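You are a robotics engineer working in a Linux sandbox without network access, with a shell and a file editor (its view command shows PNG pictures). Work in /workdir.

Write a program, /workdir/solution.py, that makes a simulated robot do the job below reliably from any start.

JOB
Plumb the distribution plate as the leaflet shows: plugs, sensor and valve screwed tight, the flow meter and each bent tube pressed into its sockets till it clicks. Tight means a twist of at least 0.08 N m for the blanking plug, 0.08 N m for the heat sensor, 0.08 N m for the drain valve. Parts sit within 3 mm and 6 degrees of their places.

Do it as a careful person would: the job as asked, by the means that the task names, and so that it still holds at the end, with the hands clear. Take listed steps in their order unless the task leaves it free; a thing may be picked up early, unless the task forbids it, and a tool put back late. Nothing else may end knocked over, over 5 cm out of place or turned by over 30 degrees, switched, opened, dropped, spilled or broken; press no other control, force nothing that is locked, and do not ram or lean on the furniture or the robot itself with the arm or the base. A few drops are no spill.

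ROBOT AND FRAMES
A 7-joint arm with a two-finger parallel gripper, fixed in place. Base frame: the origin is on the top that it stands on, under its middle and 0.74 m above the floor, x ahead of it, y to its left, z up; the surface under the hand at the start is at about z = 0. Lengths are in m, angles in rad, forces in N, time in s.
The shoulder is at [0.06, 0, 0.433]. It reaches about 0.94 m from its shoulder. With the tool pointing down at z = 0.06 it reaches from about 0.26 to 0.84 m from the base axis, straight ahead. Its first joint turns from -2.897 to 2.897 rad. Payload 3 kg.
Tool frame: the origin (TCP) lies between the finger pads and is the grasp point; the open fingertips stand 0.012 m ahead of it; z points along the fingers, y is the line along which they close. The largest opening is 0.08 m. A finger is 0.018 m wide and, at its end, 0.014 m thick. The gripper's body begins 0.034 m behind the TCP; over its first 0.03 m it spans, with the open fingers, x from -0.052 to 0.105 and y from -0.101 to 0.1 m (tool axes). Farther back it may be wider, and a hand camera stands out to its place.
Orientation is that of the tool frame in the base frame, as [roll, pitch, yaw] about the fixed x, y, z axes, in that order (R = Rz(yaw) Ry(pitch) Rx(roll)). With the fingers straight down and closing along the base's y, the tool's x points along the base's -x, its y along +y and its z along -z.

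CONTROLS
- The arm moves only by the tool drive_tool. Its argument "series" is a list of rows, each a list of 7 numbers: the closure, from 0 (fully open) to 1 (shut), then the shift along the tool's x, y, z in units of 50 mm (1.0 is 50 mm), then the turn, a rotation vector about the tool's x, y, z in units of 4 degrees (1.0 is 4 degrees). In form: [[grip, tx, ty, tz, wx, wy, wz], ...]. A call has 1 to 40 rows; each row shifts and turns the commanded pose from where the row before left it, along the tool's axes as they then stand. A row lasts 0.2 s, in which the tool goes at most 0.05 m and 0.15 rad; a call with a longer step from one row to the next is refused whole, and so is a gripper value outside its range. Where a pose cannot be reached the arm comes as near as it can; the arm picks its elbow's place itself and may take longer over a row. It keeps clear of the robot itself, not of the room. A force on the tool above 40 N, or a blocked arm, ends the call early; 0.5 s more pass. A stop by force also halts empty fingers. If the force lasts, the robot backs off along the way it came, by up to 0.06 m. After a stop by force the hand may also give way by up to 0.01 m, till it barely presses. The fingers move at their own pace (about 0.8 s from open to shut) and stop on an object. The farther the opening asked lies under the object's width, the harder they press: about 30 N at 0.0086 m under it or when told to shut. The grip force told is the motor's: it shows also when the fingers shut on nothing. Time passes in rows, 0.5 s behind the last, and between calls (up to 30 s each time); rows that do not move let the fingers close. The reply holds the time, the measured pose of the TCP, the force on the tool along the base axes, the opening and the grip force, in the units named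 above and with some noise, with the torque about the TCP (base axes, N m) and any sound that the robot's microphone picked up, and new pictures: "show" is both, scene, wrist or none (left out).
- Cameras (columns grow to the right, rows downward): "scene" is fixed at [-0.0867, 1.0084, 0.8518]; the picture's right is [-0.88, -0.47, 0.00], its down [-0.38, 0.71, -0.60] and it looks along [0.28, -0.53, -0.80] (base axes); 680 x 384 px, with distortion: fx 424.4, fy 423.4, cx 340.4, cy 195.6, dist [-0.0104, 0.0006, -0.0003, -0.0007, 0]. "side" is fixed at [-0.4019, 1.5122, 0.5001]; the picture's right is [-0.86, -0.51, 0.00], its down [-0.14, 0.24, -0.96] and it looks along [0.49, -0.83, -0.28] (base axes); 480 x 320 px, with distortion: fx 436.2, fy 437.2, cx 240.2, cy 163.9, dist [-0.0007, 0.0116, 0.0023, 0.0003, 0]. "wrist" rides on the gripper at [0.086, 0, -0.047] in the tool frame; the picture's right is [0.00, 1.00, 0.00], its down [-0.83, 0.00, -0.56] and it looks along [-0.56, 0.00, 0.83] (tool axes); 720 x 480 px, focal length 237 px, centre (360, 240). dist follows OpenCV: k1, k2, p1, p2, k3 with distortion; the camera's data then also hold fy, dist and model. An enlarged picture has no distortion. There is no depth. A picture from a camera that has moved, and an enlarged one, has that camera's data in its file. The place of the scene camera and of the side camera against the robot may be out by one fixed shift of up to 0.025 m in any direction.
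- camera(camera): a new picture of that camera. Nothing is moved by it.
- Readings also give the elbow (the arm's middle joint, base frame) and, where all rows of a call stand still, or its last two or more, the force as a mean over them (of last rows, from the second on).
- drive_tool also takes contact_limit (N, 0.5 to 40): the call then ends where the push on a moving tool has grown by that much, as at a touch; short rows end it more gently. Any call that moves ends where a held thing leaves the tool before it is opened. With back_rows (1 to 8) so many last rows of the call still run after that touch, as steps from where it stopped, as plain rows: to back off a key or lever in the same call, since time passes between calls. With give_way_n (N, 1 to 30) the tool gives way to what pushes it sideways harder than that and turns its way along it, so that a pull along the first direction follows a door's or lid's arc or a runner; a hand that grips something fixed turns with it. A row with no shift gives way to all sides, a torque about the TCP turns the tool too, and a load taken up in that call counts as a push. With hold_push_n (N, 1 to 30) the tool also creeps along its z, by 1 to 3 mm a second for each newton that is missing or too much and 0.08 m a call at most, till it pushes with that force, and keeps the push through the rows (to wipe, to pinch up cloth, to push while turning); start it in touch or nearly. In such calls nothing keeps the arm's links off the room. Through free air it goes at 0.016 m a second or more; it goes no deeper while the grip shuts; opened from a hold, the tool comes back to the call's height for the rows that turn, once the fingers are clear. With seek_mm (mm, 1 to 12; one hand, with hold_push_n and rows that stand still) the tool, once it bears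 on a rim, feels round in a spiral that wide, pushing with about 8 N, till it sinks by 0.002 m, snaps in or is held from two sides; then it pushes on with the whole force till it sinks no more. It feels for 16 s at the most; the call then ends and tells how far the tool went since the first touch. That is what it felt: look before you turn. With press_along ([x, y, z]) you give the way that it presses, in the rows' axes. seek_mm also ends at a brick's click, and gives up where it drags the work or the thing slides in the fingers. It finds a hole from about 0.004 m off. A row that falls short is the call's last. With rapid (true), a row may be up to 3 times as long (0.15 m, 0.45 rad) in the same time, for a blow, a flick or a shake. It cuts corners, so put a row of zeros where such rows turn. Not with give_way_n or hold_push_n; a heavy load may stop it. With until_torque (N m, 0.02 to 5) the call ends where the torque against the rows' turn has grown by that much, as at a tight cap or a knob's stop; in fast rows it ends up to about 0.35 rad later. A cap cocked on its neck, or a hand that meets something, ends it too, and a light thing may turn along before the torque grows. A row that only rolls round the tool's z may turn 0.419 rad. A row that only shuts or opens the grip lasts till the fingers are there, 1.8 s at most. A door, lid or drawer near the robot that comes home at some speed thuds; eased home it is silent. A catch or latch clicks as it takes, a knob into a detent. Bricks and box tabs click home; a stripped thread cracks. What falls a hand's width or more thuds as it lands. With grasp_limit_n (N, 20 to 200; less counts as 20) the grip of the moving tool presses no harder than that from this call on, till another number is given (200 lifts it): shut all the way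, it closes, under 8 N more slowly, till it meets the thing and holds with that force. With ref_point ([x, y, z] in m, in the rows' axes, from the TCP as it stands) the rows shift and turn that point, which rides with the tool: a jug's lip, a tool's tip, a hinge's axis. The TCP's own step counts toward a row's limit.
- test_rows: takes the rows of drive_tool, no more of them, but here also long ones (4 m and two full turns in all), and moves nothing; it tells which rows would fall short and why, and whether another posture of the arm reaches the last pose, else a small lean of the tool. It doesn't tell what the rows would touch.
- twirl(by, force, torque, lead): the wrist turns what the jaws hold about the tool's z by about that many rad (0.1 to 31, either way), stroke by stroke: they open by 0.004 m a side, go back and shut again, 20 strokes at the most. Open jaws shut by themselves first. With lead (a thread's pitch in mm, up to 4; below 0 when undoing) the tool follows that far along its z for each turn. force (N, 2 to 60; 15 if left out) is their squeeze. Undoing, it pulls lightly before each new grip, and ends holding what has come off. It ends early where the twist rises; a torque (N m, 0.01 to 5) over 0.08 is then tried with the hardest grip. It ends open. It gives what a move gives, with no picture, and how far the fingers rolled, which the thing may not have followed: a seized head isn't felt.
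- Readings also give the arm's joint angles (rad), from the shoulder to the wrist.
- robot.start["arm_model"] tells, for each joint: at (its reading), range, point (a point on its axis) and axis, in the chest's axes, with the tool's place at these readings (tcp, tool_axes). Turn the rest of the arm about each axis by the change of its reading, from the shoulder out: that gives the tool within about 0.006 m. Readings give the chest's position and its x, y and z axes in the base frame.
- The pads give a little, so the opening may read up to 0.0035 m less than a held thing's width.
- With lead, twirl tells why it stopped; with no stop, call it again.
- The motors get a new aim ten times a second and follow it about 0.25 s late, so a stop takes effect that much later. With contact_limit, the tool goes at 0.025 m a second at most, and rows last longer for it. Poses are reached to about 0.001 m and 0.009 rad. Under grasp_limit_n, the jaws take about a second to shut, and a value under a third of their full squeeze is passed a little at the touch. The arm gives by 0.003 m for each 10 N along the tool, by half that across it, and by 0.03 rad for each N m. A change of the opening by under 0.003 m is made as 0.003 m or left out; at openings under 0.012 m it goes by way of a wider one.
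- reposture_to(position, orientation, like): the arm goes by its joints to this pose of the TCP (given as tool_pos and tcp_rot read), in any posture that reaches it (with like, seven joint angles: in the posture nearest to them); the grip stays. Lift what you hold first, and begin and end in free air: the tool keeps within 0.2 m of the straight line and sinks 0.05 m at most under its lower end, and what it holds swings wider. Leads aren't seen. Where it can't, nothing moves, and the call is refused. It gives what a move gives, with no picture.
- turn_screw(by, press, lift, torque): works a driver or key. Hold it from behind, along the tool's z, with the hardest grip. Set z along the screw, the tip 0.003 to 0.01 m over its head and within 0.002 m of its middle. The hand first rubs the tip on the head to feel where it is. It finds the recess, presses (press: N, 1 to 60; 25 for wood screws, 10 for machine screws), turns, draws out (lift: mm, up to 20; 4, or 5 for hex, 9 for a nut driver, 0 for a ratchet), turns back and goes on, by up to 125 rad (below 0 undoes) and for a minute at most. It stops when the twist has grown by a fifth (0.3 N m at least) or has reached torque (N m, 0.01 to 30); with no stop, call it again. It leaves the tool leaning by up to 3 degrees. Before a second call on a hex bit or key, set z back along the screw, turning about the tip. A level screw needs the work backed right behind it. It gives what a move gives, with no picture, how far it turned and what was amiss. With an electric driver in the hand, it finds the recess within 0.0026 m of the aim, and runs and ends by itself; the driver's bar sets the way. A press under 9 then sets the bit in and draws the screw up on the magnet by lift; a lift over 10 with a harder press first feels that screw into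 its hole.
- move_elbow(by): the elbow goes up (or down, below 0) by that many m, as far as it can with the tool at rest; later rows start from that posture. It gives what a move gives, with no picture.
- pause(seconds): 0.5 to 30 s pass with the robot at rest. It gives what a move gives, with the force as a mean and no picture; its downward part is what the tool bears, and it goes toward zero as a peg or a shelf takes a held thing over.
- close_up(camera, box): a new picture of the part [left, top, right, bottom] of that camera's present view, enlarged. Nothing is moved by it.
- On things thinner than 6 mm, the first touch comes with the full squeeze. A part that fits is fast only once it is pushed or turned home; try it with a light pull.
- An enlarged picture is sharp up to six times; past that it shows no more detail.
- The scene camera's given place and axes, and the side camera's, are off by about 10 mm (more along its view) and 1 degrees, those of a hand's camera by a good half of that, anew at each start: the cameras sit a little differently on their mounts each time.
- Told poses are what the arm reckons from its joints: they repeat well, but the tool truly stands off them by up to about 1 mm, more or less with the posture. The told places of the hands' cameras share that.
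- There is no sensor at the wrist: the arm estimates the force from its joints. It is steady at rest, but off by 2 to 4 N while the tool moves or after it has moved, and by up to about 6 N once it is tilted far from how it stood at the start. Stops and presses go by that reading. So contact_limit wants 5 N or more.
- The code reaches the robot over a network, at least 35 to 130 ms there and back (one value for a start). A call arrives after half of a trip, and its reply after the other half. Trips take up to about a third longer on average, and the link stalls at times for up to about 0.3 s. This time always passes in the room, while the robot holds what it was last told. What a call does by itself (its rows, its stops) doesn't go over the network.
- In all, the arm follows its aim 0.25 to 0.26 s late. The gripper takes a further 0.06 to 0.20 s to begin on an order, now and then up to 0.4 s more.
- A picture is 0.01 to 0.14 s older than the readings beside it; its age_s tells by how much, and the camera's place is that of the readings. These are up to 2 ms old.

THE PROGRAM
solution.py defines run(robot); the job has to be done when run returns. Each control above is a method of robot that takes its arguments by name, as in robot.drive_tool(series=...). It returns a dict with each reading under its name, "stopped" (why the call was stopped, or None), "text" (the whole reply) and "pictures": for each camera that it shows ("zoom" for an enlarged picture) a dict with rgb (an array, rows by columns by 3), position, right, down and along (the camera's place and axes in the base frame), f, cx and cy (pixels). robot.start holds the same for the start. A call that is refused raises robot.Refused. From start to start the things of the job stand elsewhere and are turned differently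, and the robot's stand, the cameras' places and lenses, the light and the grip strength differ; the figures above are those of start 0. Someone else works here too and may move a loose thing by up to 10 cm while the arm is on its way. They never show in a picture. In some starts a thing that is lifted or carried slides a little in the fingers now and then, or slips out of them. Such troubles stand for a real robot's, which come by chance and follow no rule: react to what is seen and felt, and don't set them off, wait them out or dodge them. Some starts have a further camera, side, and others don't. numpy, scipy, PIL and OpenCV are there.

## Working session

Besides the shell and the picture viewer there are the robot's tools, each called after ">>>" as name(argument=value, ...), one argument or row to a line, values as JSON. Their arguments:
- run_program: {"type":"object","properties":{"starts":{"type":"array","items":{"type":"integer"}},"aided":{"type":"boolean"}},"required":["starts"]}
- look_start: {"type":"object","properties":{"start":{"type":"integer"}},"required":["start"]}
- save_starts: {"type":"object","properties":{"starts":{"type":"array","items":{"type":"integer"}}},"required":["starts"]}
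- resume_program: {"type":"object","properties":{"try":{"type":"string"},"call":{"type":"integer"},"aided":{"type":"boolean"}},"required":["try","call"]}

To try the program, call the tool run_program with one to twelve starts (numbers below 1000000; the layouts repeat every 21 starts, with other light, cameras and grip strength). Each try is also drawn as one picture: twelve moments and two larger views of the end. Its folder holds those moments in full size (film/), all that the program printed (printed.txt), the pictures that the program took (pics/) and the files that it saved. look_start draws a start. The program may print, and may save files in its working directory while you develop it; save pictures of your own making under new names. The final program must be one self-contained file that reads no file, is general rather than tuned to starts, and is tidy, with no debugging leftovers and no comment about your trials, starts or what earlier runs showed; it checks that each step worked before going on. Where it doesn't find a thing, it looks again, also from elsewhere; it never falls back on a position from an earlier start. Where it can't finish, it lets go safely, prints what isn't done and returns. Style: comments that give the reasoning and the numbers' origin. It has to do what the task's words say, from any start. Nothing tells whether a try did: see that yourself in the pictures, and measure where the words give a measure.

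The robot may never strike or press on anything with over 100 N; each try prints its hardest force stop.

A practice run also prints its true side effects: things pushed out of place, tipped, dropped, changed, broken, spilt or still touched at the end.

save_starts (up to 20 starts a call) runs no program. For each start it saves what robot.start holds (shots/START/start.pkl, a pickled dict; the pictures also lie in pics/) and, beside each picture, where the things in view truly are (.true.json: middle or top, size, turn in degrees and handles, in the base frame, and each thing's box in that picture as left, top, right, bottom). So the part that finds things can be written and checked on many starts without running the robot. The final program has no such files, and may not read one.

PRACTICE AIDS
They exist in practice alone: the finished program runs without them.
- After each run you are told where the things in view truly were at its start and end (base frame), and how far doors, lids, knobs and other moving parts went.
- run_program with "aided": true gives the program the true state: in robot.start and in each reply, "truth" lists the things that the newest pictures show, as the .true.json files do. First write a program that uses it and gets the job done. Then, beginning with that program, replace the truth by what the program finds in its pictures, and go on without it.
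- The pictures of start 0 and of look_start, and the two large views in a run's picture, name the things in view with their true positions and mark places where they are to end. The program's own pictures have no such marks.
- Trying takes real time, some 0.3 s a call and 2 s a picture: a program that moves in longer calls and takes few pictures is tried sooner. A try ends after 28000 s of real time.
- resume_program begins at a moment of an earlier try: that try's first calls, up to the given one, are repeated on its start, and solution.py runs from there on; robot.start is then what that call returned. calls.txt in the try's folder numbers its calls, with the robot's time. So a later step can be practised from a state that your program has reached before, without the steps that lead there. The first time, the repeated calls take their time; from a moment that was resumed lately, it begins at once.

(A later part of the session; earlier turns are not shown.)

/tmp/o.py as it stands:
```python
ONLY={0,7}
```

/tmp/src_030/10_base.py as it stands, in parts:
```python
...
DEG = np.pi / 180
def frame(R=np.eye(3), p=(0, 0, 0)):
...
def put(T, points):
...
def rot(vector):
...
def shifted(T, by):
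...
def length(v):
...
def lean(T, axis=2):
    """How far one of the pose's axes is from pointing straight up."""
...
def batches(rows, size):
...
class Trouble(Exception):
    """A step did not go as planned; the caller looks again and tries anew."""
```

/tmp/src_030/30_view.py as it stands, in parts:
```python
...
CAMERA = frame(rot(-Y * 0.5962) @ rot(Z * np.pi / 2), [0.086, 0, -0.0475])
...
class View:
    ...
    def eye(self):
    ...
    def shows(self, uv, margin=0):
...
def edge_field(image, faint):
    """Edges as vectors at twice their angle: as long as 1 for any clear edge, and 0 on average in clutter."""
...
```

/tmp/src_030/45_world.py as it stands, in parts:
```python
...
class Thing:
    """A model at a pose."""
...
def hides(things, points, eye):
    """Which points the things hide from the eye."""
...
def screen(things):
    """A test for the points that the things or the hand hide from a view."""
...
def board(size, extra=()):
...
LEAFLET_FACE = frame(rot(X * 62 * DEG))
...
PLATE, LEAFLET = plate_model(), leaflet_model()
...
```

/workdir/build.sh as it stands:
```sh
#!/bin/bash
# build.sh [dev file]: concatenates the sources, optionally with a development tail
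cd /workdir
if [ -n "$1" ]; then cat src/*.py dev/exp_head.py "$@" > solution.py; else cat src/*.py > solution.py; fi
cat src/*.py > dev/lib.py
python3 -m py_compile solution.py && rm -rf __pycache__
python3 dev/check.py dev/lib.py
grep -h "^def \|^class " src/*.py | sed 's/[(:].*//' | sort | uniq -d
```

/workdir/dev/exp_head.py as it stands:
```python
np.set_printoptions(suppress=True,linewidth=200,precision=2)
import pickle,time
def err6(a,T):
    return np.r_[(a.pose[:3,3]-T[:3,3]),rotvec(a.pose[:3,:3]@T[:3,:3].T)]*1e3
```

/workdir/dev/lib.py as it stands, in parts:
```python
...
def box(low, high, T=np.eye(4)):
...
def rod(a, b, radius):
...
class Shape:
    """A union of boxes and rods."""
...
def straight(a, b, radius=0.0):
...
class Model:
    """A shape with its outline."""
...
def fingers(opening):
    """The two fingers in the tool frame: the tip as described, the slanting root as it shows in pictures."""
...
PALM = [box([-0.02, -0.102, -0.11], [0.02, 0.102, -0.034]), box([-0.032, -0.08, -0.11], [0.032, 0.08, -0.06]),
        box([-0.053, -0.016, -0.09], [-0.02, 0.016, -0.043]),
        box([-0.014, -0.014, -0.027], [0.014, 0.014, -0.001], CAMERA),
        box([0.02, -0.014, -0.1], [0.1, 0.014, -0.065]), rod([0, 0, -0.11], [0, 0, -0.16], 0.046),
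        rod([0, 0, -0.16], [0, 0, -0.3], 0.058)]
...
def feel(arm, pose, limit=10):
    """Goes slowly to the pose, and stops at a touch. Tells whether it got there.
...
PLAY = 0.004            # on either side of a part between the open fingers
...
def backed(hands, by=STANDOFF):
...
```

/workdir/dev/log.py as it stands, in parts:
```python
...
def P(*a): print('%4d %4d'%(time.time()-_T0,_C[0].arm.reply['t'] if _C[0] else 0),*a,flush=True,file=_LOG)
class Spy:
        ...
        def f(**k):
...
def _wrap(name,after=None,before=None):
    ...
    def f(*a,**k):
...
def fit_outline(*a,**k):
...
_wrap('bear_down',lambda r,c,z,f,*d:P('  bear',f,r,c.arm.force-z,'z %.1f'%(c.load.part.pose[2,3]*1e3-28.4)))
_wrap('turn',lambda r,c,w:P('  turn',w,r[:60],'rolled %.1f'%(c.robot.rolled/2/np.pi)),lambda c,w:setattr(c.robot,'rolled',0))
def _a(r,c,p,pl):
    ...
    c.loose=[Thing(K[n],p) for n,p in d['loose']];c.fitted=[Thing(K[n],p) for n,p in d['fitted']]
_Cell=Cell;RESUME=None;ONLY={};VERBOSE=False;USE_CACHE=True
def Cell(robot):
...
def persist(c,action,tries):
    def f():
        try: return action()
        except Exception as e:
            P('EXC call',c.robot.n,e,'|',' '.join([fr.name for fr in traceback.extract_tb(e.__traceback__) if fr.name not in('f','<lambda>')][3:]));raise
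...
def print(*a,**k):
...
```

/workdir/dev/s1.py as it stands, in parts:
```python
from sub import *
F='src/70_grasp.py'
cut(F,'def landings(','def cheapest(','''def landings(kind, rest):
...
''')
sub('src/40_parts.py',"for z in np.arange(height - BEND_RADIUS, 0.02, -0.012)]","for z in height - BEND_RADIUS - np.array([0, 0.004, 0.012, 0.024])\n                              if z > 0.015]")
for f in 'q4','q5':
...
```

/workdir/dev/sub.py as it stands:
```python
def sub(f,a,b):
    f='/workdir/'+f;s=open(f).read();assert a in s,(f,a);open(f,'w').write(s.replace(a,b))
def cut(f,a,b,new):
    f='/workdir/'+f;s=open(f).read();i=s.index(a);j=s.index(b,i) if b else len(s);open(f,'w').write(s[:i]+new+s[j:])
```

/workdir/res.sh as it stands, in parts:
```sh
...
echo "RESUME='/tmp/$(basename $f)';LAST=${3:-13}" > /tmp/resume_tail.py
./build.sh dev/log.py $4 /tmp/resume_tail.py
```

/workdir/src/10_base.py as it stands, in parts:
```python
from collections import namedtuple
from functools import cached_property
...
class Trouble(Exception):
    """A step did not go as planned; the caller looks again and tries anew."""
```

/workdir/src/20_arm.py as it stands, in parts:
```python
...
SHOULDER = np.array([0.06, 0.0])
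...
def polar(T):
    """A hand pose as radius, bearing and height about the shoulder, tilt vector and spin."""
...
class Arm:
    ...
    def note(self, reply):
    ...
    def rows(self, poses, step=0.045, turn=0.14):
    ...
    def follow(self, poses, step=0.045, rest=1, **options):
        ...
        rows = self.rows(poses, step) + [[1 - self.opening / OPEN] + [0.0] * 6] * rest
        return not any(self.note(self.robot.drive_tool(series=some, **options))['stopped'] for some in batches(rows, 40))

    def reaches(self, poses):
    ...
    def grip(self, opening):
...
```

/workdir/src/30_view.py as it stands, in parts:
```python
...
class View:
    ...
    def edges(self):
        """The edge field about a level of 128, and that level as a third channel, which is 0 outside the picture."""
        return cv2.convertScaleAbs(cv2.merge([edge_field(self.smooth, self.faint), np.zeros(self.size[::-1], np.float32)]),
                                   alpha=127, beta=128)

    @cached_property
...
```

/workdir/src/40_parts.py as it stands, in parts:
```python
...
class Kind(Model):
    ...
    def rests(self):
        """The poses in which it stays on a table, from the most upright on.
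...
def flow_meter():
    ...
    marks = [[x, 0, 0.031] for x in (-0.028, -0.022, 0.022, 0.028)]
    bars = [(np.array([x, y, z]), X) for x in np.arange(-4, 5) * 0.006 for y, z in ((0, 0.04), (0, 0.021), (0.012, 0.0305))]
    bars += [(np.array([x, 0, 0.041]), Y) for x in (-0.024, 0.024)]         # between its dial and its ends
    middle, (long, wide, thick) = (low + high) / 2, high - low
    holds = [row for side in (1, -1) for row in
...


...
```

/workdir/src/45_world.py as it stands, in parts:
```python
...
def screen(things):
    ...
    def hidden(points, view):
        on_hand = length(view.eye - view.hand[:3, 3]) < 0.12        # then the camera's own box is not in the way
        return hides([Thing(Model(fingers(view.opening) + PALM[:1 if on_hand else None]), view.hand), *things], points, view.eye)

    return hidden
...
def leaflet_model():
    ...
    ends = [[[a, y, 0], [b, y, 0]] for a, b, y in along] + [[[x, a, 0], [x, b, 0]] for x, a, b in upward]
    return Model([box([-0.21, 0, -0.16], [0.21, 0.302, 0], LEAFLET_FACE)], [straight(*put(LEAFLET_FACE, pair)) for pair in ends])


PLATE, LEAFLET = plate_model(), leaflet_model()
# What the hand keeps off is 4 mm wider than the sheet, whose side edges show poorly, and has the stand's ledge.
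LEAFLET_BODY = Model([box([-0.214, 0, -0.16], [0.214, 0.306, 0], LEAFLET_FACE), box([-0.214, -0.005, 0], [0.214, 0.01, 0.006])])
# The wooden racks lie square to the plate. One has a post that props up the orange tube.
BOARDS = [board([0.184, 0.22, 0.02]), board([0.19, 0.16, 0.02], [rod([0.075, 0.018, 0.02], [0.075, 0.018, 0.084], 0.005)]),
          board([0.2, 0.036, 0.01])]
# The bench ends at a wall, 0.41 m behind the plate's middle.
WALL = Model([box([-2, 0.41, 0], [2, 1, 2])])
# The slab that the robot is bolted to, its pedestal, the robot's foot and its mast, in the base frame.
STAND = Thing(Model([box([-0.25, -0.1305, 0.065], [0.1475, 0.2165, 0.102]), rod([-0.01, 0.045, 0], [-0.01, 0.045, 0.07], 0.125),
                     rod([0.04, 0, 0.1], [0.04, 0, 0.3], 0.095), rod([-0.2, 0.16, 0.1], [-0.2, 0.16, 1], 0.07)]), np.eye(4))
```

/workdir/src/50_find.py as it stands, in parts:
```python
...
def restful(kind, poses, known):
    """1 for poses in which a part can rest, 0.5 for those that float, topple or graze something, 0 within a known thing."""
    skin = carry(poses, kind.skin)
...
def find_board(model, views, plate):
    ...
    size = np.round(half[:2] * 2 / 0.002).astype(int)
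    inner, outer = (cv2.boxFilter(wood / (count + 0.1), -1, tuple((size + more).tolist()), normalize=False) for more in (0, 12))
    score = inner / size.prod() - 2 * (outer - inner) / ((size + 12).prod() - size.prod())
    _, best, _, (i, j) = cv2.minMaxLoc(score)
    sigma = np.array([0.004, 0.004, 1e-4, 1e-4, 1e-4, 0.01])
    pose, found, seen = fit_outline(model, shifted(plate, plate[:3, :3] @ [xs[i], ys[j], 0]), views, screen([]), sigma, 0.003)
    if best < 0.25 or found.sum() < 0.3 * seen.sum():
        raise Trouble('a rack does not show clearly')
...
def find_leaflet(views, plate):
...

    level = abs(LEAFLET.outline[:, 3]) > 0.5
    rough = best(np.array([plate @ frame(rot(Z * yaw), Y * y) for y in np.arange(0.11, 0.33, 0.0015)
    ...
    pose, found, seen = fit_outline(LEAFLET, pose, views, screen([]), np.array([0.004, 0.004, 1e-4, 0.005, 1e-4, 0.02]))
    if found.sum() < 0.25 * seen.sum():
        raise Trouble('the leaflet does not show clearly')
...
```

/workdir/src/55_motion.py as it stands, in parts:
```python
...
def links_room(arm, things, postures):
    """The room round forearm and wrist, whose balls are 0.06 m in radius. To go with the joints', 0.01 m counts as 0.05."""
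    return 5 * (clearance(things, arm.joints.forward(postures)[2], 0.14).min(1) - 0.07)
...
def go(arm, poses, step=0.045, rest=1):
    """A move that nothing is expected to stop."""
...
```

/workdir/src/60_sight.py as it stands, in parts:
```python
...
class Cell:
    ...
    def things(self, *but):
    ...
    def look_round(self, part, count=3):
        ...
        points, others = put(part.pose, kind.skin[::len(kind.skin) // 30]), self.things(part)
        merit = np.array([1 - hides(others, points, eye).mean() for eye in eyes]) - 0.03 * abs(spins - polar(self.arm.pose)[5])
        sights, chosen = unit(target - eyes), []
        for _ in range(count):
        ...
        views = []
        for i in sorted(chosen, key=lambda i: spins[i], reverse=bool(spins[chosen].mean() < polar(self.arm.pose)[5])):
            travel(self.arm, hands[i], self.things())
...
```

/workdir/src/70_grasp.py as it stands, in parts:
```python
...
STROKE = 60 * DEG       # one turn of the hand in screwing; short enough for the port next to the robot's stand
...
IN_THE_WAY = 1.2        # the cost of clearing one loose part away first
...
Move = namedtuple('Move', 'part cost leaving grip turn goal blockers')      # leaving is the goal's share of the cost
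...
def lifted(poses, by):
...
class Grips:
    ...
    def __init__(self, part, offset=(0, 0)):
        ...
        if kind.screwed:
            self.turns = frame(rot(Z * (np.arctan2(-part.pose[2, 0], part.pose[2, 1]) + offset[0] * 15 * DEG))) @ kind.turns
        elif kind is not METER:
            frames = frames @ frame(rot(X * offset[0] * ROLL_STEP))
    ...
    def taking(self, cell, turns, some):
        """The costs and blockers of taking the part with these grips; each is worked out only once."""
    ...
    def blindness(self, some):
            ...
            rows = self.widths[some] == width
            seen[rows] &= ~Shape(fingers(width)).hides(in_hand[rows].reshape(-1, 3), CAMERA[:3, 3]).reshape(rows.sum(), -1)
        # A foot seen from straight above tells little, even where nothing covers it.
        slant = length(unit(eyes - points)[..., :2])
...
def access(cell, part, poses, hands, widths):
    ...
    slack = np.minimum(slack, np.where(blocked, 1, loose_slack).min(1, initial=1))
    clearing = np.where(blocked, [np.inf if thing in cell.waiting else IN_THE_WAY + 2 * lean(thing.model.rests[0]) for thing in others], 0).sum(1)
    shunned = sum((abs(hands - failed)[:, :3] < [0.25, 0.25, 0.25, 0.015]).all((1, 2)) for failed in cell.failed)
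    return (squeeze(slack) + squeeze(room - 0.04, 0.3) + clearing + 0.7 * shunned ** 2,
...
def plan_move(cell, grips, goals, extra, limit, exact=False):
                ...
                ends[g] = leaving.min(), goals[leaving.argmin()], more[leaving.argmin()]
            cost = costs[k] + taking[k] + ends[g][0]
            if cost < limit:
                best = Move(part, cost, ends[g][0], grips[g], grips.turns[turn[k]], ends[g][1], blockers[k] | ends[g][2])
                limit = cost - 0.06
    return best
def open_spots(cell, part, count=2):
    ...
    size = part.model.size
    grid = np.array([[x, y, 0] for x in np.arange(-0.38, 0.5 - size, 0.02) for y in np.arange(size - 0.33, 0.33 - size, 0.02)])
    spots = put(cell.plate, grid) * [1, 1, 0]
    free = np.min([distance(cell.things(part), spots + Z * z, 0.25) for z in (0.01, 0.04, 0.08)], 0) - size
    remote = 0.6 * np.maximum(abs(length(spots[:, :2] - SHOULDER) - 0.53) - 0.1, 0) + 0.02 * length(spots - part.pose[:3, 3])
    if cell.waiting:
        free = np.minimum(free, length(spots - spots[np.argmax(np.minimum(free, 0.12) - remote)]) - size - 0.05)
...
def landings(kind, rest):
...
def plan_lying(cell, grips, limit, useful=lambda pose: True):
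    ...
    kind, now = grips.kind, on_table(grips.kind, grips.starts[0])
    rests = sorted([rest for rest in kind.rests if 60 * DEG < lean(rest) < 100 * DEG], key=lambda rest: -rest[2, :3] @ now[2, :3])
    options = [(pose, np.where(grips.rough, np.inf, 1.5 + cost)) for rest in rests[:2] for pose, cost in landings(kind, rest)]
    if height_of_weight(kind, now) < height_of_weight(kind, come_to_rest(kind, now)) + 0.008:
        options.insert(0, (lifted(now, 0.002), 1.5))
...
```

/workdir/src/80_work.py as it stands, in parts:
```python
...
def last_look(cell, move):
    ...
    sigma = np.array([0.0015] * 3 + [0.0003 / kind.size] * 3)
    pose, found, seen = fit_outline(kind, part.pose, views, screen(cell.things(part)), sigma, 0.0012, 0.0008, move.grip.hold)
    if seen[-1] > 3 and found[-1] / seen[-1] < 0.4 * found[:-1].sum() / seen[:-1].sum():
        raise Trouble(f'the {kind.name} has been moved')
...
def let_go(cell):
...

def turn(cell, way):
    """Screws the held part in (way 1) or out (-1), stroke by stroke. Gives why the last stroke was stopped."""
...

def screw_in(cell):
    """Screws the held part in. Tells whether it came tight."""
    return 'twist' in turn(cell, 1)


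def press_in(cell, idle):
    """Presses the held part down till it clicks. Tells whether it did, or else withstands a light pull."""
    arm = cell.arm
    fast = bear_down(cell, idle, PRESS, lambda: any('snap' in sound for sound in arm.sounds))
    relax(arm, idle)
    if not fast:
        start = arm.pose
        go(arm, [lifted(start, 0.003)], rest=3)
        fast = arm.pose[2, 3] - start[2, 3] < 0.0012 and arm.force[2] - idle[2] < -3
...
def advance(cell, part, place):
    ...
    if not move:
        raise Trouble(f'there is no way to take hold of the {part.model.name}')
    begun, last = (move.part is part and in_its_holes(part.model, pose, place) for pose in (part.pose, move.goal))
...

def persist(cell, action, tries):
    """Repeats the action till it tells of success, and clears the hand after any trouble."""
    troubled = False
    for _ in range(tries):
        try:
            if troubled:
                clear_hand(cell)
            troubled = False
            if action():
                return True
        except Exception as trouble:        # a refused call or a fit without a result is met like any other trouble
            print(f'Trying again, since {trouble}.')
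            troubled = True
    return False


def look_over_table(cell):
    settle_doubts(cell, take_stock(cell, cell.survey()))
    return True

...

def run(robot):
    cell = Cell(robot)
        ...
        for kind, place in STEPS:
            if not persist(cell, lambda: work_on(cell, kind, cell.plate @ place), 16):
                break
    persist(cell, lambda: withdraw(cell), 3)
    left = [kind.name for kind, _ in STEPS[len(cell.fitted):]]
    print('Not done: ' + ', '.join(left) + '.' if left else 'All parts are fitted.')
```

```bash
cd /workdir; cp -r src dev/keep/src_pre_tidy; cat > /tmp/ed.py <<'EOF'
from sub import *
sub('src/10_base.py','from collections import namedtuple','''"""Plumbs the distribution plate as its leaflet shows.

1. The hand's camera tours the table. The plate's blue channels calibrate both cameras, and the racks, the
   leaflet and the loose parts are found by laying models of their outlines on the edges in the pictures.
2. The parts are fitted in the leaflet's order. Each is looked at closely just before it is taken. A grip is
   chosen that is clear both where the part is and at its place; where there is none, the part is first stood
   up or laid down at an open spot, or its neighbour is moved aside.
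3. Over its place the part and the holes are measured in one picture, which takes out the arm's error and any
   slip in the fingers. Then it is screwed in till the twist rises or pressed in till it clicks, and its height
   is checked in a last picture.

After any trouble the hand is cleared, what is lost is sought again, and the step is planned anew.
"""
from collections import namedtuple''')
sub('src/10_base.py','''    """A step did not go as planned; the caller looks again and tries anew."""
''','''    """A step did not go as planned; the caller looks again and tries anew."""


class DeadEnd(Trouble):
    """No move is left as things are seen now; only a new look can change that."""
''')
sub('src/20_arm.py','''        return not any(self.note(self.robot.drive_tool(series=some, **options))['stopped'] for some in batches(rows, 40))
''','''        replies = (self.note(self.robot.drive_tool(series=some, **options)) for some in batches(rows, 40))
        return not any(reply['stopped'] for reply in replies)
''')
sub('src/30_view.py','''        return cv2.convertScaleAbs(cv2.merge([edge_field(self.smooth, self.faint), np.zeros(self.size[::-1], np.float32)]),
                                   alpha=127, beta=128)
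''','''        field = cv2.merge([edge_field(self.smooth, self.faint), np.zeros(self.size[::-1], np.float32)])
        return cv2.convertScaleAbs(field, alpha=127, beta=128)
''')
sub('src/40_parts.py','''    bars = [(np.array([x, y, z]), X) for x in np.arange(-4, 5) * 0.006 for y, z in ((0, 0.04), (0, 0.021), (0.012, 0.0305))]
''','''    bars = [(np.array([x, y, z]), X) for x in np.arange(-4, 5) * 0.006
            for y, z in ((0, 0.04), (0, 0.021), (0.012, 0.0305))]
''')
sub('src/45_world.py','''        return hides([Thing(Model(fingers(view.opening) + PALM[:1 if on_hand else None]), view.hand), *things], points, view.eye)
''','''        hand = Thing(Model(fingers(view.opening) + PALM[:1 if on_hand else None]), view.hand)
        return hides([hand, *things], points, view.eye)
''')
sub('src/45_world.py','''    return Model([box([-0.21, 0, -0.16], [0.21, 0.302, 0], LEAFLET_FACE)], [straight(*put(LEAFLET_FACE, pair)) for pair in ends])
''','''    return Model([box([-0.21, 0, -0.16], [0.21, 0.302, 0], LEAFLET_FACE)],
                 [straight(*put(LEAFLET_FACE, pair)) for pair in ends])
''')
sub('src/45_world.py','''LEAFLET_FACE), box([-0.214, -0.005, 0], [0.214, 0.01, 0.006])])
''','''LEAFLET_FACE),
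                      box([-0.214, -0.005, 0], [0.214, 0.01, 0.006])])
''')
sub('src/45_world.py','''BOARDS = [board([0.184, 0.22, 0.02]), board([0.19, 0.16, 0.02], [rod([0.075, 0.018, 0.02], [0.075, 0.018, 0.084], 0.005)]),
''','''BOARDS = [board([0.184, 0.22, 0.02]),
          board([0.19, 0.16, 0.02], [rod([0.075, 0.018, 0.02], [0.075, 0.018, 0.084], 0.005)]),
''')
cut('src/45_world.py','STAND = Thing(',None,'''STAND = Thing(Model([box([-0.25, -0.1305, 0.065], [0.1475, 0.2165, 0.102]),
                     rod([-0.01, 0.045, 0], [-0.01, 0.045, 0.07], 0.125),
                     rod([0.04, 0, 0.1], [0.04, 0, 0.3], 0.095),
                     rod([-0.2, 0.16, 0.1], [-0.2, 0.16, 1], 0.07)]), np.eye(4))
''')
sub('src/50_find.py','''"""1 for poses in which a part can rest, 0.5 for those that float, topple or graze something, 0 within a known thing."""''',
'''"""1 for poses in which a part can rest, 0.5 if it floats, topples or grazes something, 0 within a known thing."""''')
sub('src/50_find.py','''    inner, outer = (cv2.boxFilter(wood / (count + 0.1), -1, tuple((size + more).tolist()), normalize=False) for more in (0, 12))
''','''    inner, outer = (cv2.boxFilter(wood / (count + 0.1), -1, tuple((size + more).tolist()), normalize=False)
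                    for more in (0, 12))
''')
sub('src/50_find.py','''    pose, found, seen = fit_outline(model, shifted(plate, plate[:3, :3] @ [xs[i], ys[j], 0]), views, screen([]), sigma, 0.003)
''','''    pose, found, seen = fit_outline(model, plate @ frame(p=[xs[i], ys[j], 0]), views, screen([]), sigma, 0.003)
''')
cut('src/50_find.py','    level = abs(LEAFLET.outline[:, 3]) > 0.5','    if found.sum() < 0.25 * seen.sum():','''    level_lines = LEAFLET.outline[(abs(LEAFLET.outline[:, 3]) > 0.5) & (LEAFLET.outline[:, 0] ** 2 < 0.03)]
    rough = best(np.array([plate @ frame(rot(Z * yaw), Y * y) for y in np.arange(0.11, 0.33, 0.0015)
                           for yaw in np.arange(-20, 20.1, 0.7) * DEG]), level_lines)
    slid = np.array([T @ frame(p=X * x) for T in rough[:20] for x in np.arange(-0.2, 0.2, 0.002)])
    sigma = np.array([0.004, 0.004, 1e-4, 0.005, 1e-4, 0.02])
    pose, found, seen = fit_outline(LEAFLET, best(slid, LEAFLET.outline)[0], views, screen([]), sigma)
''')
sub('src/55_motion.py','''"""The room round forearm and wrist, whose balls are 0.06 m in radius. To go with the joints', 0.01 m counts as 0.05."""''',
'''"""The room round forearm and wrist, whose balls are 0.06 m in radius; 0.01 m counts as a joint's 0.05 rad."""''')
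sub('src/60_sight.py','''        merit = np.array([1 - hides(others, points, eye).mean() for eye in eyes]) - 0.03 * abs(spins - polar(self.arm.pose)[5])
''','''        spin = polar(self.arm.pose)[5]
        merit = np.array([1 - hides(others, points, eye).mean() for eye in eyes]) - 0.03 * abs(spins - spin)
''')
sub('src/60_sight.py','reverse=bool(spins[chosen].mean() < polar(self.arm.pose)[5])):','reverse=bool(spins[chosen].mean() < spin)):')
sub('src/70_grasp.py','''            self.turns = frame(rot(Z * (np.arctan2(-part.pose[2, 0], part.pose[2, 1]) + offset[0] * 15 * DEG))) @ kind.turns
''','''            level = np.arctan2(-part.pose[2, 0], part.pose[2, 1])
            self.turns = frame(rot(Z * (level + offset[0] * 15 * DEG))) @ kind.turns
''')
sub('src/70_grasp.py','''            seen[rows] &= ~Shape(fingers(width)).hides(in_hand[rows].reshape(-1, 3), CAMERA[:3, 3]).reshape(rows.sum(), -1)
''','''            covered = Shape(fingers(width)).hides(in_hand[rows].reshape(-1, 3), CAMERA[:3, 3])
            seen[rows] &= ~covered.reshape(rows.sum(), -1)
''')
sub('src/70_grasp.py','''    clearing = np.where(blocked, [np.inf if thing in cell.waiting else IN_THE_WAY + 2 * lean(thing.model.rests[0]) for thing in others], 0).sum(1)
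''','''    # A part that cannot stand by itself is dearer to move, since it has to be raised again later.
    tolls = [np.inf if thing in cell.waiting else IN_THE_WAY + 2 * lean(thing.model.rests[0]) for thing in others]
    clearing = np.where(blocked, tolls, 0).sum(1)
''')
sub('src/70_grasp.py','''            cost = costs[k] + taking[k] + ends[g][0]
            if cost < limit:
                best = Move(part, cost, ends[g][0], grips[g], grips.turns[turn[k]], ends[g][1], blockers[k] | ends[g][2])
''','''            leaving, goal, more = ends[g]
            if (cost := costs[k] + taking[k] + leaving) < limit:
                best = Move(part, cost, leaving, grips[g], grips.turns[turn[k]], goal, blockers[k] | more)
''')
sub('src/70_grasp.py','''    grid = np.array([[x, y, 0] for x in np.arange(-0.38, 0.5 - size, 0.02) for y in np.arange(size - 0.33, 0.33 - size, 0.02)])
''','''    grid = np.array([[x, y, 0] for x in np.arange(-0.38, 0.5 - size, 0.02)
                     for y in np.arange(size - 0.33, 0.33 - size, 0.02)])
''')
sub('src/70_grasp.py','''    remote = 0.6 * np.maximum(abs(length(spots[:, :2] - SHOULDER) - 0.53) - 0.1, 0) + 0.02 * length(spots - part.pose[:3, 3])
''','''    strain = np.maximum(abs(length(spots[:, :2] - SHOULDER) - 0.53) - 0.1, 0)
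    remote = 0.6 * strain + 0.02 * length(spots - part.pose[:3, 3])
''')
sub('src/70_grasp.py','''    rests = sorted([rest for rest in kind.rests if 60 * DEG < lean(rest) < 100 * DEG], key=lambda rest: -rest[2, :3] @ now[2, :3])
    options = [(pose, np.where(grips.rough, np.inf, 1.5 + cost)) for rest in rests[:2] for pose, cost in landings(kind, rest)]
''','''    lying = [rest for rest in kind.rests if 60 * DEG < lean(rest) < 100 * DEG]
    nearest = sorted(lying, key=lambda rest: -rest[2, :3] @ now[2, :3])[:2]
    options = [(pose, np.where(grips.rough, np.inf, 1.5 + cost))
               for rest in nearest for pose, cost in landings(kind, rest)]
''')
sub('src/80_work.py','''    pose, found, seen = fit_outline(kind, part.pose, views, screen(cell.things(part)), sigma, 0.0012, 0.0008, move.grip.hold)
''','''    hidden = screen(cell.things(part))
    pose, found, seen = fit_outline(kind, part.pose, views, hidden, sigma, 0.0012, 0.0008, move.grip.hold)
''')
cut('src/80_work.py','def turn(cell, way):','def press_in(','''def screw_in(cell):
    """Screws the held part in, stroke by stroke. Tells whether it came tight."""
    arm, start, turned = cell.arm, cell.arm.pose, 0.0
    for _ in range(round(4.5 * 2 * np.pi / STROKE)):        # the threads have three turns
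        reply = arm.note(cell.robot.twirl(by=STROKE, lead=LEAD * 1000, torque=TIGHT))
        arm.opening, turned = arm.width, turned + abs(reply['fingers rolled'])
        if reply['stopped']:
            return 'twist' in reply['stopped']
        go(arm, [lifted(start, -LEAD * turned / 2 / np.pi)], rest=2)
    return False


''')
sub('src/80_work.py',"raise Trouble(f'there is no way to take hold","raise DeadEnd(f'there is no way to take hold")
cut('src/80_work.py','def persist(','def look_over_table','''def persist(cell, action, tries):
    """Repeats the action till it tells of success, and clears the hand after any trouble."""
    troubled = False
    while tries > 0:
        tries -= 1
        try:
            if troubled:
                clear_hand(cell)
            troubled = False
            if action():
                return True
        except Exception as trouble:        # a refused call or a fit without a result is met like any other trouble
            print(f'Trying again, since {trouble}.')
            troubled = True
            tries -= 4 * isinstance(trouble, DeadEnd)
    return False


''')
sub('src/80_work.py','cell.plate @ place), 16):','cell.plate @ place), 20):')
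sub('dev/log.py',"_wrap('turn',lambda r,c,w:P('  turn',w,r[:60],'rolled %.1f'%(c.robot.rolled/2/np.pi)),lambda c,w:setattr(c.robot,'rolled',0))",
 "_wrap('screw_in',lambda r,c:P('  turn',r,(c.arm.reply['stopped'] or '')[:60],'rolled %.1f'%(c.robot.rolled/2/np.pi)),lambda c:setattr(c.robot,'rolled',0))")
sub('dev/log.py',"    def f():\n        try: return action()","    def f():\n        if time.time()-_T0>LIMIT: P('TIMEUP');return True\n        try: return action()")
sub('dev/log.py',"USE_CACHE=True","USE_CACHE=True;LIMIT=4200")
EOF
cd dev; PYTHONPATH=. python3 /tmp/ed.py; cd ..; awk 'length>120{print FILENAME":"FNR": "$0}' src/*.py; cat /tmp/k4.out | cut -c1-250
```

```text
21 35s n17 tr0.3s top 0.15/0.29 | plug gold:1.00 t0/0 > 0.31 t0/0 | valve 1.74 t22/22 > 0.19 t0/0 | meter red:1.26 t14/14 > 1.90 t4/4 lean90[sw look] > 1.70 t49/40 | orange 0.43 t0/0[sw take]
22 21s n14 tr0.2s top 0.15/0.25 | plug gold:1.00 t0/0 > 0.26 t0/0 | orange 0.43 t0/0[sw take]
23 36s n17 tr0.3s top 0.15/0.25 | plug gold:1.00 t0/0 > 0.51 t0/0[ROW[ 0.25  0.42  0.02  0.    0.   -1.66][ 0.05  0.85  0.41  2.85  0.56 -0.58  1.08]-1.00] | plug 1.44 t0/0 > 0.26 t0/0 | valve 1.41 t14/15[sw take] > 0.29 t0/0 | sensor 0.51 t0/0[sw ta
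24 22s n14 tr0.3s top 0.16/0.23 | plug 1.97 t22/22 > 0.26 t0/0 | orange 0.43 t0/0[sw take]
25 38s n15 tr0.3s top 0.15/0.22 | valve orange:2.08 t59/4 lean64 > 1.76 t14/15[ROW[ 0.13 -0.08  0.04 -0.02  0.26  3.22][-0.64  0.96  0.61  2.95  1.02 -0.58  2.08]-1.00] > 0.67 t0/0[sw put] | red 0.35 t0/0[sw take] | orange 1.15 t21/45
26 25s n14 tr0.3s top 0.16/0.21 | plug 0.52 t0/0[sw take] | plug 0.51 t0/0[sw take] | plug orange:1.66 t8/2 lean64 > 0.51 t0/0[sw take] | orange 1.09 t27/38
27 23s n16 tr0.2s top 0.13/0.25 | plug 1.56 t0/0[sw take] > 0.26 t0/0 | plug 2.23 t0/0 lean89 > 0.26 t0/0 | meter 1.83 t2/2 lean92[sw look] > 1.60 t50/40 | orange 0.43 t0/0[sw take]
```

```bash
cd /workdir; cat > /tmp/ed.py <<'EOF'
from sub import *
sub('src/80_work.py','''def run(robot):''','''def leave_load(cell):
    """Lowers a part that could not be taken to an open spot till it touches, and lets go of it there."""
    feel(cell.arm, lifted(cell.arm.pose, -cell.arm.pose[2, 3]), 7)
    let_go(cell)
    return True


def run(robot):''')
sub('src/80_work.py','''    persist(cell, lambda: withdraw(cell), 3)
''','''    if not persist(cell, lambda: withdraw(cell), 3) and cell.load:
        leave_load(cell)
''')
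sub('src/80_work.py','''    feel(cell.arm, lifted(cell.arm.pose, -cell.arm.pose[2, 3]), 7)
    let_go(cell)
    return True
''','''    arm = cell.arm
    feel(arm, lifted(arm.pose, -arm.pose[2, 3]), 7)
    arm.grip(arm.width + 2 * PLAY)
    feel(arm, backed(arm.pose))
''')
EOF
cd dev; PYTHONPATH=. python3 /tmp/ed.py; cd ..; while pgrep -f k4.py >/dev/null; do sleep 5; done; cut -c1-330 /tmp/k4.out | tail -n +8
```

```text
28 37s n14 tr0.3s top 0.17/0.28 | valve 1.88 t7/7[sw take] > 0.41 t0/0[sw look, ROW[ 0.24  0.1   0.11 -0.   -0.    3.04][-0.71  0.68  0.97  2.92  1.25 -0.58  2.08]-1.00, ROW[ 0.24  0.1   0.09 -0.   -0.    3.04][-0.7   0.79  0.9   2.9   1.13 -0.58  2.08]-1.00, ROW[ 0.24  0.1   0.06 -0.   -0.    3.04][-0.68  0.92  0.82  2.87  1.01
29 21s n15 tr0.3s top 0.13/0.25 | plug white:1.00 t0/0 > 3.07 t13/52 lean12 > 0.26 t0/0 | valve 0.55 t0/0[sw take] | orange 0.45 t0/0[sw take]
30 38s n16 tr0.5s top 0.17/0.29 | plug gold:1.01 t2/0 > 0.26 t0/0 | plug red:1.16 t14/14 > 0.27 t0/0[sw look] | plug 0.51 t0/0[sw take] | valve 0.31 t0/0[sw look] | meter 2.43 t25/64[mid take] > 0.09 t0/0 | orange 0.43 t0/0[sw take]
31 22s n14 tr0.3s top 0.15/0.23 | plug 0.51 t0/0[sw take] | plug 0.32 t0/0[sw look] | valve 0.55 t0/0[sw take] | sensor 0.53 t0/0[sw take] | meter 3.63 t20/64 lean5 > 0.09 t0/0 | orange 1.20 t56/21
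32 22s n14 tr0.3s top 0.13/0.22 | plug 1.56 t0/0[sw take] > 0.26 t0/0 | plug 0.69 t0/0[sw take] | valve 0.61 t17/0[sw look, sw take, sw put] | sensor 0.37 t0/0[sw take] | red 0.35 t0/0[sw take] | orange 1.37 t35/30[sw take]
33 30s n14 tr0.3s top 0.14/0.26 | valve 1.26 t7/7 > 0.41 t0/0[sw put] | sensor 0.63 t0/0[sw look] | meter 0.33 t23/0[sw look] | blue 1.09 t18/18 | orange 0.43 t0/0[sw take]
35 20s n14 tr0.3s top 0.16/0.26 | plug 0.51 t0/0[ROW[ 0.24 -0.59  0.02  0.    0.    3.75][-0.97  0.86  0.41  2.86  0.55 -0.58  1.96]-1.00] | sensor 0.53 t0/0[sw take] | meter 2.21 t26/64 > 0.09 t0/0
36 57s n15 tr0.3s top 0.15/0.27 | plug 0.51 t0/0[sw take] | plug BOLD 1.89 t8/24 > 0.26 t0/0 33s | valve BOLD 3.07 t14/62 lean12[sw take] > 0.26 t0/0 | sensor 0.53 t0/0[sw take] | red 0.35 t0/0[sw take]
37 21s n14 tr0.3s top 0.16/0.27 | plug 0.51 t0/0[sw take] | plug 1.47 t14/15 > 0.26 t0/0 | valve 0.80 t0/0[sw take] | sensor 0.11 t0/0[sw look]
38 20s n14 tr0.3s top 0.15/0.25 | plug 0.51 t0/0[sw take] | plug 0.51 t0/0[sw take] | meter 1.88 t6/6 lean93 > 1.76 t49/39
39 20s n14 tr0.3s top 0.14/0.25 | plug 0.51 t0/0[sw take] | plug 1.67 t30/29 > 0.26 t0/0 | valve 0.44 t0/0[sw take] | orange 0.43 t0/0[sw take]
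40 32s n15 tr0.4s top 0.17/0.33 | plug gold:1.00 t0/0 > 0.27 t0/0[mid look] | plug 1.85 t22/22 > 0.26 t0/0 | meter 0.19 t0/0[sw look] | red 0.09 t0/0[sw look] | orange 0.43 t0/0[sw take]
41 22s n13 tr0.3s top 0.17/0.25 | plug 0.51 t0/0[sw take] | red 0.98 t14/14[sw look] | orange 0.45 t0/0[sw take]
```

```bash
cd /workdir; grep -c . /tmp/k4.out; grep -n "FAIL\|EFFORT\|NOWAY\|^34" /tmp/k4.out | cut -c1-300; tail -12 dev/k4.py | cut -c1-250; ls shots
```

```text
20
            else: a.log.append('NOVIEW')
            tr('take',backed(h),c.things(),then=errand(h));a.follow([h,lifted(h,.03)]);a.width=m.grip.width
            e=m.goal@m.grip.hand
            tr('put',lifted(e,mouth(kind)+.022 if last else .025),c.things(p),put(inv(m.grip.hand),p.model.skin[::3]),errand(e,bool(last and kind.screwed)))
            tops.append(a.top);a.follow([e]+[e@frame(rot(Z*STROKE)),e]*bool(last and kind.screwed)+[backed(e)])
            l.append(('BOLD ' if c.caution<1 else '')+('' if p is part else nm(p.model)+':')+say(m,p)+(str(a.log) if a.log else ''));a.log=[];p.pose=m.goal if last else settle(p.model,m.goal);n+=1
            if last: break
        if len(l)>1 or l==['FAIL'] or m.cost>1 or '[' in l[0]: o.append(nm(kind)+' '+' > '.join(l)+(' %ds'%(time.time()-t) if time.time()-t>25 else ''))
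        c.loose.remove(part);c.fitted.append(Thing(kind,P))
    lib.cross_over=co
    return '%d %ds n%d tr%.1fs top %.2f/%.2f | '%(s,time.time()-t0,n,tt/nt,np.median(tops),max(tops))+' | '.join(o)
for r in pmap(one,list(map(int,sys.argv[1:])) or STARTS): print(r.replace("'",""),flush=True)
0
1
10
11
12
13
14
15
16
17
18
19
2
20
21
22
23
24
25
26
27
28
29
3
30
31
32
33
34
35
36
37
38
39
4
5
6
7
8
9
```

```bash
cd /workdir; echo "ONLY={0,7,8};LIMIT=1500" > /tmp/o.py; ./build.sh dev/log.py dev/drop.py /tmp/o.py; ls cache | wc -l
```

```text
16
```

```bash
cd /workdir; head -12 dev/k4.py | cut -c1-220; grep -n "STARTS" dev/*.py | head -5
```

```text
# offline travel with an ideal arm: plans the whole job and checks that every pose can be travelled to
from q1 import *
import lib
lib.locate=lambda c,p:None
def nm(k): return k.name.split()[k.screwed or k is METER]
class Ideal:
    def __init__(s,a): s.joints,s.pose,s.posture,s.width=a.joints,a.pose,a.posture,.08;s.log=[];s.top=0;s.hops=0
    def reaches(s,p): return True
    def follow(s,ps,*a,**k):
        for T in ps:
            q,r=s.joints.solve([T],s.posture);s.pose,s.posture=T,q[0];s.top=max(s.top,T[2,3])
            if r[0]<0: s.log.append('ROW'+str(polar(T))+str(q[0])+'%.2f'%r[0])
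dev/c2.py:4:for s in STARTS:
dev/f3.py:18:for r in pmap(one,list(map(int,sys.argv[1:])) or STARTS): print(r,flush=True)
dev/f4.py:18:A=[r for o in pmap(one,list(map(int,sys.argv[2:])) or STARTS) for r in o]
dev/k4.py:50:for r in pmap(one,list(map(int,sys.argv[1:])) or STARTS): print(r.replace("'",""),flush=True)
dev/q1.py:29:  for r in pmap(one,list(map(int,sys.argv[1:])) or STARTS): print(r,flush=True)
```

>>> run_program(
  starts=[57,54],
  aided=true,
)

```text
start 57: the program ran to its end; ended at 693 s after 534 calls; force stops 0; side effects: none; picture: runs/039_start57/film.png
truly, at the start (base frame, m): blanking plug middle [0.28, -0.199, 0.01], turned 114.0 degrees; blanking plug middle [0.181, -0.526, 0.008], turned 135.0 degrees; blanking plug middle [0.026, -0.25, 0.008], turned 152.0 degrees; heat sensor middle [0.13, -0.19, 0.02], turned 0.0 degrees; drain valve middle [0.278, -0.234, 0.01], turned -145.0 degrees; flow meter middle [0.121, -0.437, 0.022], turned -102.0 degrees; red bent tube middle [0.332, -0.085, 0.025], turned 105.0 degrees; white bent tube middle [0.488, -0.401, 0.026], turned 147.0 degrees; blue bent tube middle [0.66, -0.28, 0.029], turned 180.0 degrees; gold bent tube middle [0.423, -0.114, 0.037], turned 117.0 degrees; green bent tube middle [0.757, -0.281, 0.04], turned -108.0 degrees; orange bent tube middle [0.124, -0.316, 0.051], turned -180.0 degrees; silver bent tube middle [0.804, -0.281, 0.052], turned -56.0 degrees; leaflet middle [0.483, -0.569, 0.133], turned -179.0 degrees
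truly, at the end (base frame, m): blanking plug middle [0.28, -0.199, 0.01], turned 114.0 degrees; blanking plug middle [0.58, -0.195, 0.041], turned 117.0 degrees; blanking plug middle [0.531, -0.219, 0.034], turned -53.0 degrees; heat sensor middle [0.13, -0.19, 0.02], turned 0.0 degrees; drain valve middle [0.278, -0.234, 0.01], turned -145.0 degrees; flow meter middle [0.121, -0.437, 0.022], turned -102.0 degrees; red bent tube middle [0.555, -0.345, 0.053], turned 0.0 degrees; white bent tube middle [0.505, -0.27, 0.054], turned -180.0 degrees; blue bent tube middle [0.66, -0.28, 0.029], turned 180.0 degrees; gold bent tube middle [0.423, -0.114, 0.037], turned 117.0 degrees; green bent tube middle [0.757, -0.281, 0.04], turned -108.0 degrees; orange bent tube middle [0.124, -0.316, 0.051], turned -180.0 degrees; silver bent tube middle [0.804, -0.281, 0.052], turned -56.0 degrees; leaflet middle [0.483, -0.569, 0.133], turned -179.0 degrees
Not done: drain valve, heat sensor, flow meter, blue tube, white tube, red tube, green tube, gold tube, silver tube, orange tube.

start 54: the program ran to its end; ended at 585 s after 400 calls; force stops 0; side effects: none; picture: runs/039_start54/film.png
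truly, at the start (base frame, m): blanking plug middle [0.358, 0.224, 0.008], turned 163.0 degrees; blanking plug middle [0.405, -0.229, 0.008], turned 13.0 degrees; blanking plug middle [0.487, -0.086, 0.008], turned 15.0 degrees; heat sensor middle [0.484, -0.26, 0.014], turned -147.0 degrees; drain valve middle [0.264, -0.248, 0.019], turned -169.0 degrees; flow meter middle [0.421, -0.088, 0.022], turned 135.0 degrees; red bent tube middle [0.62, 0.058, 0.025], turned 44.0 degrees; white bent tube middle [0.25, 0.158, 0.026], turned 32.0 degrees; blue bent tube middle [0.535, -0.087, 0.025], turned -46.0 degrees; gold bent tube middle [0.505, 0.297, 0.04], turned -67.0 degrees; green bent tube middle [0.698, 0.301, 0.04], turned -63.0 degrees; orange bent tube middle [0.276, -0.171, 0.051], turned -135.0 degrees; silver bent tube middle [0.732, 0.334, 0.052], turned -11.0 degrees
truly, at the end (base frame, m): blanking plug middle [0.513, 0.237, 0.041], turned 161.0 degrees; blanking plug middle [0.405, -0.229, 0.008], turned 13.0 degrees; blanking plug middle [0.483, 0.459, 0.008], turned -51.0 degrees; heat sensor middle [0.484, -0.26, 0.014], turned -147.0 degrees; drain valve middle [0.264, -0.248, 0.019], turned -169.0 degrees; flow meter middle [0.421, -0.088, 0.022], turned 135.0 degrees; red bent tube middle [0.601, 0.113, 0.053], turned 45.0 degrees; white bent tube middle [0.513, 0.131, 0.054], turned -135.0 degrees; blue bent tube middle [0.535, -0.087, 0.025], turned -46.0 degrees; gold bent tube middle [0.505, 0.297, 0.04], turned -67.0 degrees; green bent tube middle [0.698, 0.301, 0.04], turned -63.0 degrees; orange bent tube middle [0.276, -0.171, 0.051], turned -135.0 degrees; silver bent tube middle [0.732, 0.334, 0.052], turned -11.0 degrees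; leaflet middle [0.714, -0.086, 0.133], turned -136.0 degrees
Not done: drain valve, heat sensor, flow meter, blue tube, white tube, red tube, green tube, gold tube, silver tube, orange tube.
```

```bash
cd /workdir; for s in 57 54; do echo == $s; cut -c1-150 runs/039_start$s/log.txt | grep -v "hover\|bear\|STOP\|inhand" | head -50; done; grep -n "STARTS *=" dev/*.py
```

```text
== 57
   0    0 search table
  68   41 stock ['green', 'red', 'orange', 'blue', 'gold', 'meter', 'white', 'silver', 'sensor', 'plug', 'plug', 'plug'] doubt ['valve', 'valve']
  68   41   truth [([278.0, -234.0, 10.0], 90)]
  83   62    wrist out [ 0.29 -0.93  0.16  0.26 -0.17  0.99] True
  90   65 inspect valve 0.46 [ 277.83 -233.94    9.66] lean 90 err [-0.2  0.1 -0.3] tilt 90.3/90
 100   75    wrist out [ 0.27 -1.01  0.15  0.43 -0.24  1.06] True
 104   75 inspect valve 0.56 [ 277.55 -233.9     9.85] lean 89 err [-0.5  0.1 -0.2] tilt 89.3/90
 114   83 inspect plug 0.65 [  26.5  -250.27    7.85] lean 0 err [ 0.5 -0.3 -0.1] tilt 0.0/0
 114   83 plan plug 0.51 t0/0 hold [ 0.  0. 12.] True
 122   93    wrist out [ 0.25 -1.7   0.07  0.    0.    1.18] True
 129   99 took call 75 w 17.6 short [0.31 0.   0.33]
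 141  107 DROP plug hop [ 556.1 -223.1  153.8] plate [-100.66  -46.72  153.78]
 142  107    SOUND 80 ['heard: thud']
 146  114 EXC call 83 dropped | advance lower_in carry_to carry_to travel cross_over hop _drop
 146  114 search plug [ 0.56 -0.22  0.13]
 167  128 stock ['green', 'red', 'orange', 'blue', 'gold', 'meter', 'white', 'silver', 'sensor', 'plug', 'plug', 'valve', 'plug'] doubt []
 167  128   truth []
 179  139 inspect plug 0.78 [ 181.57 -526.41    7.85] lean 0 err [ 0.6 -0.4 -0.2] tilt 0.2/0
 179  139 plan plug 0.45 t0/0 hold [ 0.  0. 12.] True
 190  149 EXC call 106 the blanking plug has been moved | advance take last_look
 208  168    wrist out [ 0.49 -1.41  0.14  0.29 -0.39  0.65] True
 210  168 inspect plug 0.14 [ 181.57 -526.41    7.85] lean 0 err [24.6 79.6 -0.2] tilt 0.2/0
 210  168 EXC call 121 the blanking plug is not where it was | advance first_move locate
 210  168 search plug [ 0.18 -0.53  0.  ]
 238  195 stock ['green', 'red', 'orange', 'blue', 'gold', 'meter', 'white', 'silver', 'sensor', 'plug', 'valve', 'plug', 'plug'] doubt []
 238  195   truth []
 259  214 inspect plug 0.68 [ 157.55 -606.43    7.85] lean 0 err [ 0.5 -0.4 -0.2] tilt 0.2/0
 260  214 plan plug 1.33 t15/15 hold [ 0.  0. 12.] False
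 271  229 took call 173 w 17.6 short [-0.07  0.    0.34]
 291  249 set down, call 188
 302  261 inspect plug 0.71 [  15.4  -555.49    7.85] lean 0 err [ 0.4 -0.5 -0.2] tilt 0.0/0
 303  261 plan plug 0.27 t0/0 hold [ 0.  0. 12.] True
 305  263    NOWAY 201 [ 0.58 -1.68  0.14 -0.   -0.    2.4 ] [ 0.56 -1.65  0.07  0.    0.    0.57] [-1.67  0.58 -0.01  2.1   0.01  0.45 -2.41]
 317  278 took call 213 w 17.6 short [ 0.19  0.   -0.48]
 325  284    SOUND 217 ['heard: thud']
 325  285 EXC call 217 the blanking plug is not in the fingers | advance lower_in carry_to carry_to check_hold check_hold
 325  285 search plug [ 0.18 -0.54  0.23]
 347  304 stock ['green', 'red', 'orange', 'blue', 'gold', 'meter', 'white', 'silver', 'sensor', 'plug', 'valve', 'plug', 'plug'] doubt []
 347  304   truth []
 360  317 inspect plug 0.79 [ 192.98 -544.62    7.85] lean 0 err [-0.  -0.6 -0.1] tilt 0.0/0
 360  317 plan plug 0.63 t0/0 hold [ 0.  0. 12.] True
 370  332 took call 261 w 17.6 short [-0.33  0.    0.6 ]
 407  374 inspect white 0.59 [ 489.58 -400.89   25.15] lean 5 err [ 1.6  0.1 -1. ] tilt 4.8/0
 407  374 plan white 0.12 t4/0 hold [-0.  0. 40.] True
 416  389 took call 305 w 12.4 short [ 0.63  0.   -0.44]
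 424  401 EXC call 315 dropped | advance lower_in carry_to _drop
 424  401 search white [ 0.51 -0.27  0.06]
 440  418 stock ['green', 'red', 'orange', 'blue', 'gold', 'meter', 'silver', 'sensor', 'plug', 'valve', 'plug', 'white'] doubt []
 440  418   truth []
 450  427 inspect white 0.84 [ 553.59 -297.01   33.63] lean 90 err [ 2.8 -0.   0.6] tilt 90.3/90
== 54
   8    8    wrist out [ 0.41 -0.29  0.17  0.5  -0.34  0.97] True
  17   14 inspect plug 0.74 [487.93 -86.35   7.85] lean 0 err [ 0.9 -0.4 -0.2] tilt 0.2/0
  17   14 plan plug 0.26 t0/0 hold [ 0.  0. 12.] True
  32   30 took call 20 w 17.3 short [ 0.    0.   -0.36]
  41   36 DROP plug hop [530.8 121.6 111.7] plate [-56.02  19.08 111.81]
  47   42 EXC call 28 dropped | advance lower_in carry_to carry_to travel cross_over hop _drop
  47   42 search plug [0.53 0.12 0.09]
  68   57 stock ['green', 'red', 'orange', 'blue', 'gold', 'meter', 'white', 'silver', 'sensor', 'plug', 'plug', 'valve', 'plug'] doubt []
  68   57   truth []
  80   67 inspect plug 0.68 [358.09 223.88   7.85] lean 0 err [ 0.1 -0.1 -0.1] tilt 0.0/0
  81   67 plan plug 0.26 t0/0 hold [ 0.  0. 12.] True
  93   79 took call 54 w 17.8 short [-0.33  0.   -0.48]
 142  112 inspect white 0.69 [250.59 158.07  23.52] lean 0 err [ 0.6  0.1 -2.6] tilt 0.1/0
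 142  112 plan white 0.56 t7/7 hold [10.  0. 40.] True
 157  129 took call 95 w 12.7 short [0.19 0.   0.92]
 173  142 EXC call 105 dropped | advance lower_in carry_to _drop
 173  142 search white [0.51 0.13 0.06]
 198  159 stock ['green', 'red', 'orange', 'blue', 'gold', 'meter', 'silver', 'sensor', 'plug', 'valve', 'plug', 'white'] doubt []
 198  159   truth []
 214  170 inspect white 0.76 [506.64 107.28  33.92] lean 89 err [ 2.8 -1.8  0.9] tilt 88.7/90
 216  170 plan white 3.68 t29/29 hold [10.  0. 40.] lean88 !blanki False
 229  182 inspect plug 0.72 [525.32 122.34  33.95] lean 0 err [ 0.3 -0.7 -0.1] tilt 0.0/0
 272  182 aside plug 1.91 t30/29 hold [ 0.  0. 12.] BOLD
 301  227 took call 140 w 17.3 short [0.05 0.   1.26]
 323  250 set down, call 156
 340  261 inspect white 0.84 [507.36 108.43  33.04] lean 91 err [ 3.5 -0.6  0. ] tilt 91.1/90
 341  261 plan white 2.11 t1/1 hold [10.  0. 40.] lean91 False
 355  278 took call 174 w 13.4 short [0.69 0.   0.13]
 382  303 set down, call 191
 391  311 inspect white 0.84 [ 348.81 -397.75    7.97] lean 90 err [ 2.  -0.8  1. ] tilt 90.3/90
 391  311 plan white 2.80 t30/53 hold [-35.   0.  23.] lean6 False
 399  325 took call 209 w 13.7 short [-0.08  0.    0.18]
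 420  347    wrist out [ 0.43  0.99  0.05 -0.79 -0.52  2.15] True
 430  359 set down, call 228
 440  369 inspect white 0.64 [305.19 324.38  23.52] lean 0 err [ 1.2 -0.6 -2.6] tilt 0.1/0
 440  369 plan white 0.09 t0/0 hold [-0.  0. 40.] True
 449  385 took call 247 w 12.5 short [0.31 0.   0.34]
 513  419    SEEK [-0.0005, -0.0001, 0.0001]
 535  451 SEAT white [-0.   0.6] err [ 0.1 -0.2 -2.4] tilt 0.0/0 call 293
 554  464 inspect red 0.75 [620.26  57.55  23.53] lean 0 err [ 0.3 -0.5 -1.6] tilt 0.0/0
 554  464 plan red 0.09 t0/0 hold [ 0.  0. 40.] True
 568  478 took call 315 w 13.0 short [-0.47  0.    0.15]
 575  483 DROP red hop [616.4  66.  115.2] plate [-77.41 118.88 115.29]
 581  489 EXC call 323 dropped | advance lower_in carry_to carry_to travel cross_over hop _drop
 581  489 search red [0.62 0.07 0.07]
 606  504 stock ['green', 'orange', 'blue', 'gold', 'meter', 'silver', 'sensor', 'plug', 'valve', 'plug', 'red'] doubt []
 606  504   truth []
 622  514 inspect red 0.71 [616.88  67.77  23.52] lean 0 err [-0.1 -1.2 -1.6] tilt 0.0/0
 623  514 plan red 0.09 t0/0 hold [ 0.  0. 40.] True
 638  529 took call 349 w 13.0 short [-0.   0.  -0.4]
dev/util.py:45:STARTS=[s for s in range(21,42) if glob.glob(f'/workdir/runs/01[89]_start{s}/data.pkl')]
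```

```bash
cd /workdir; ./build.sh; cp solution.py dev/keep/solution_v1.py; cp -r src dev/keep/src_v1; grep -n "truth\|open(\|pickle" solution.py; wc solution.py
```

```text
  2492  16183 123674 solution.py
```

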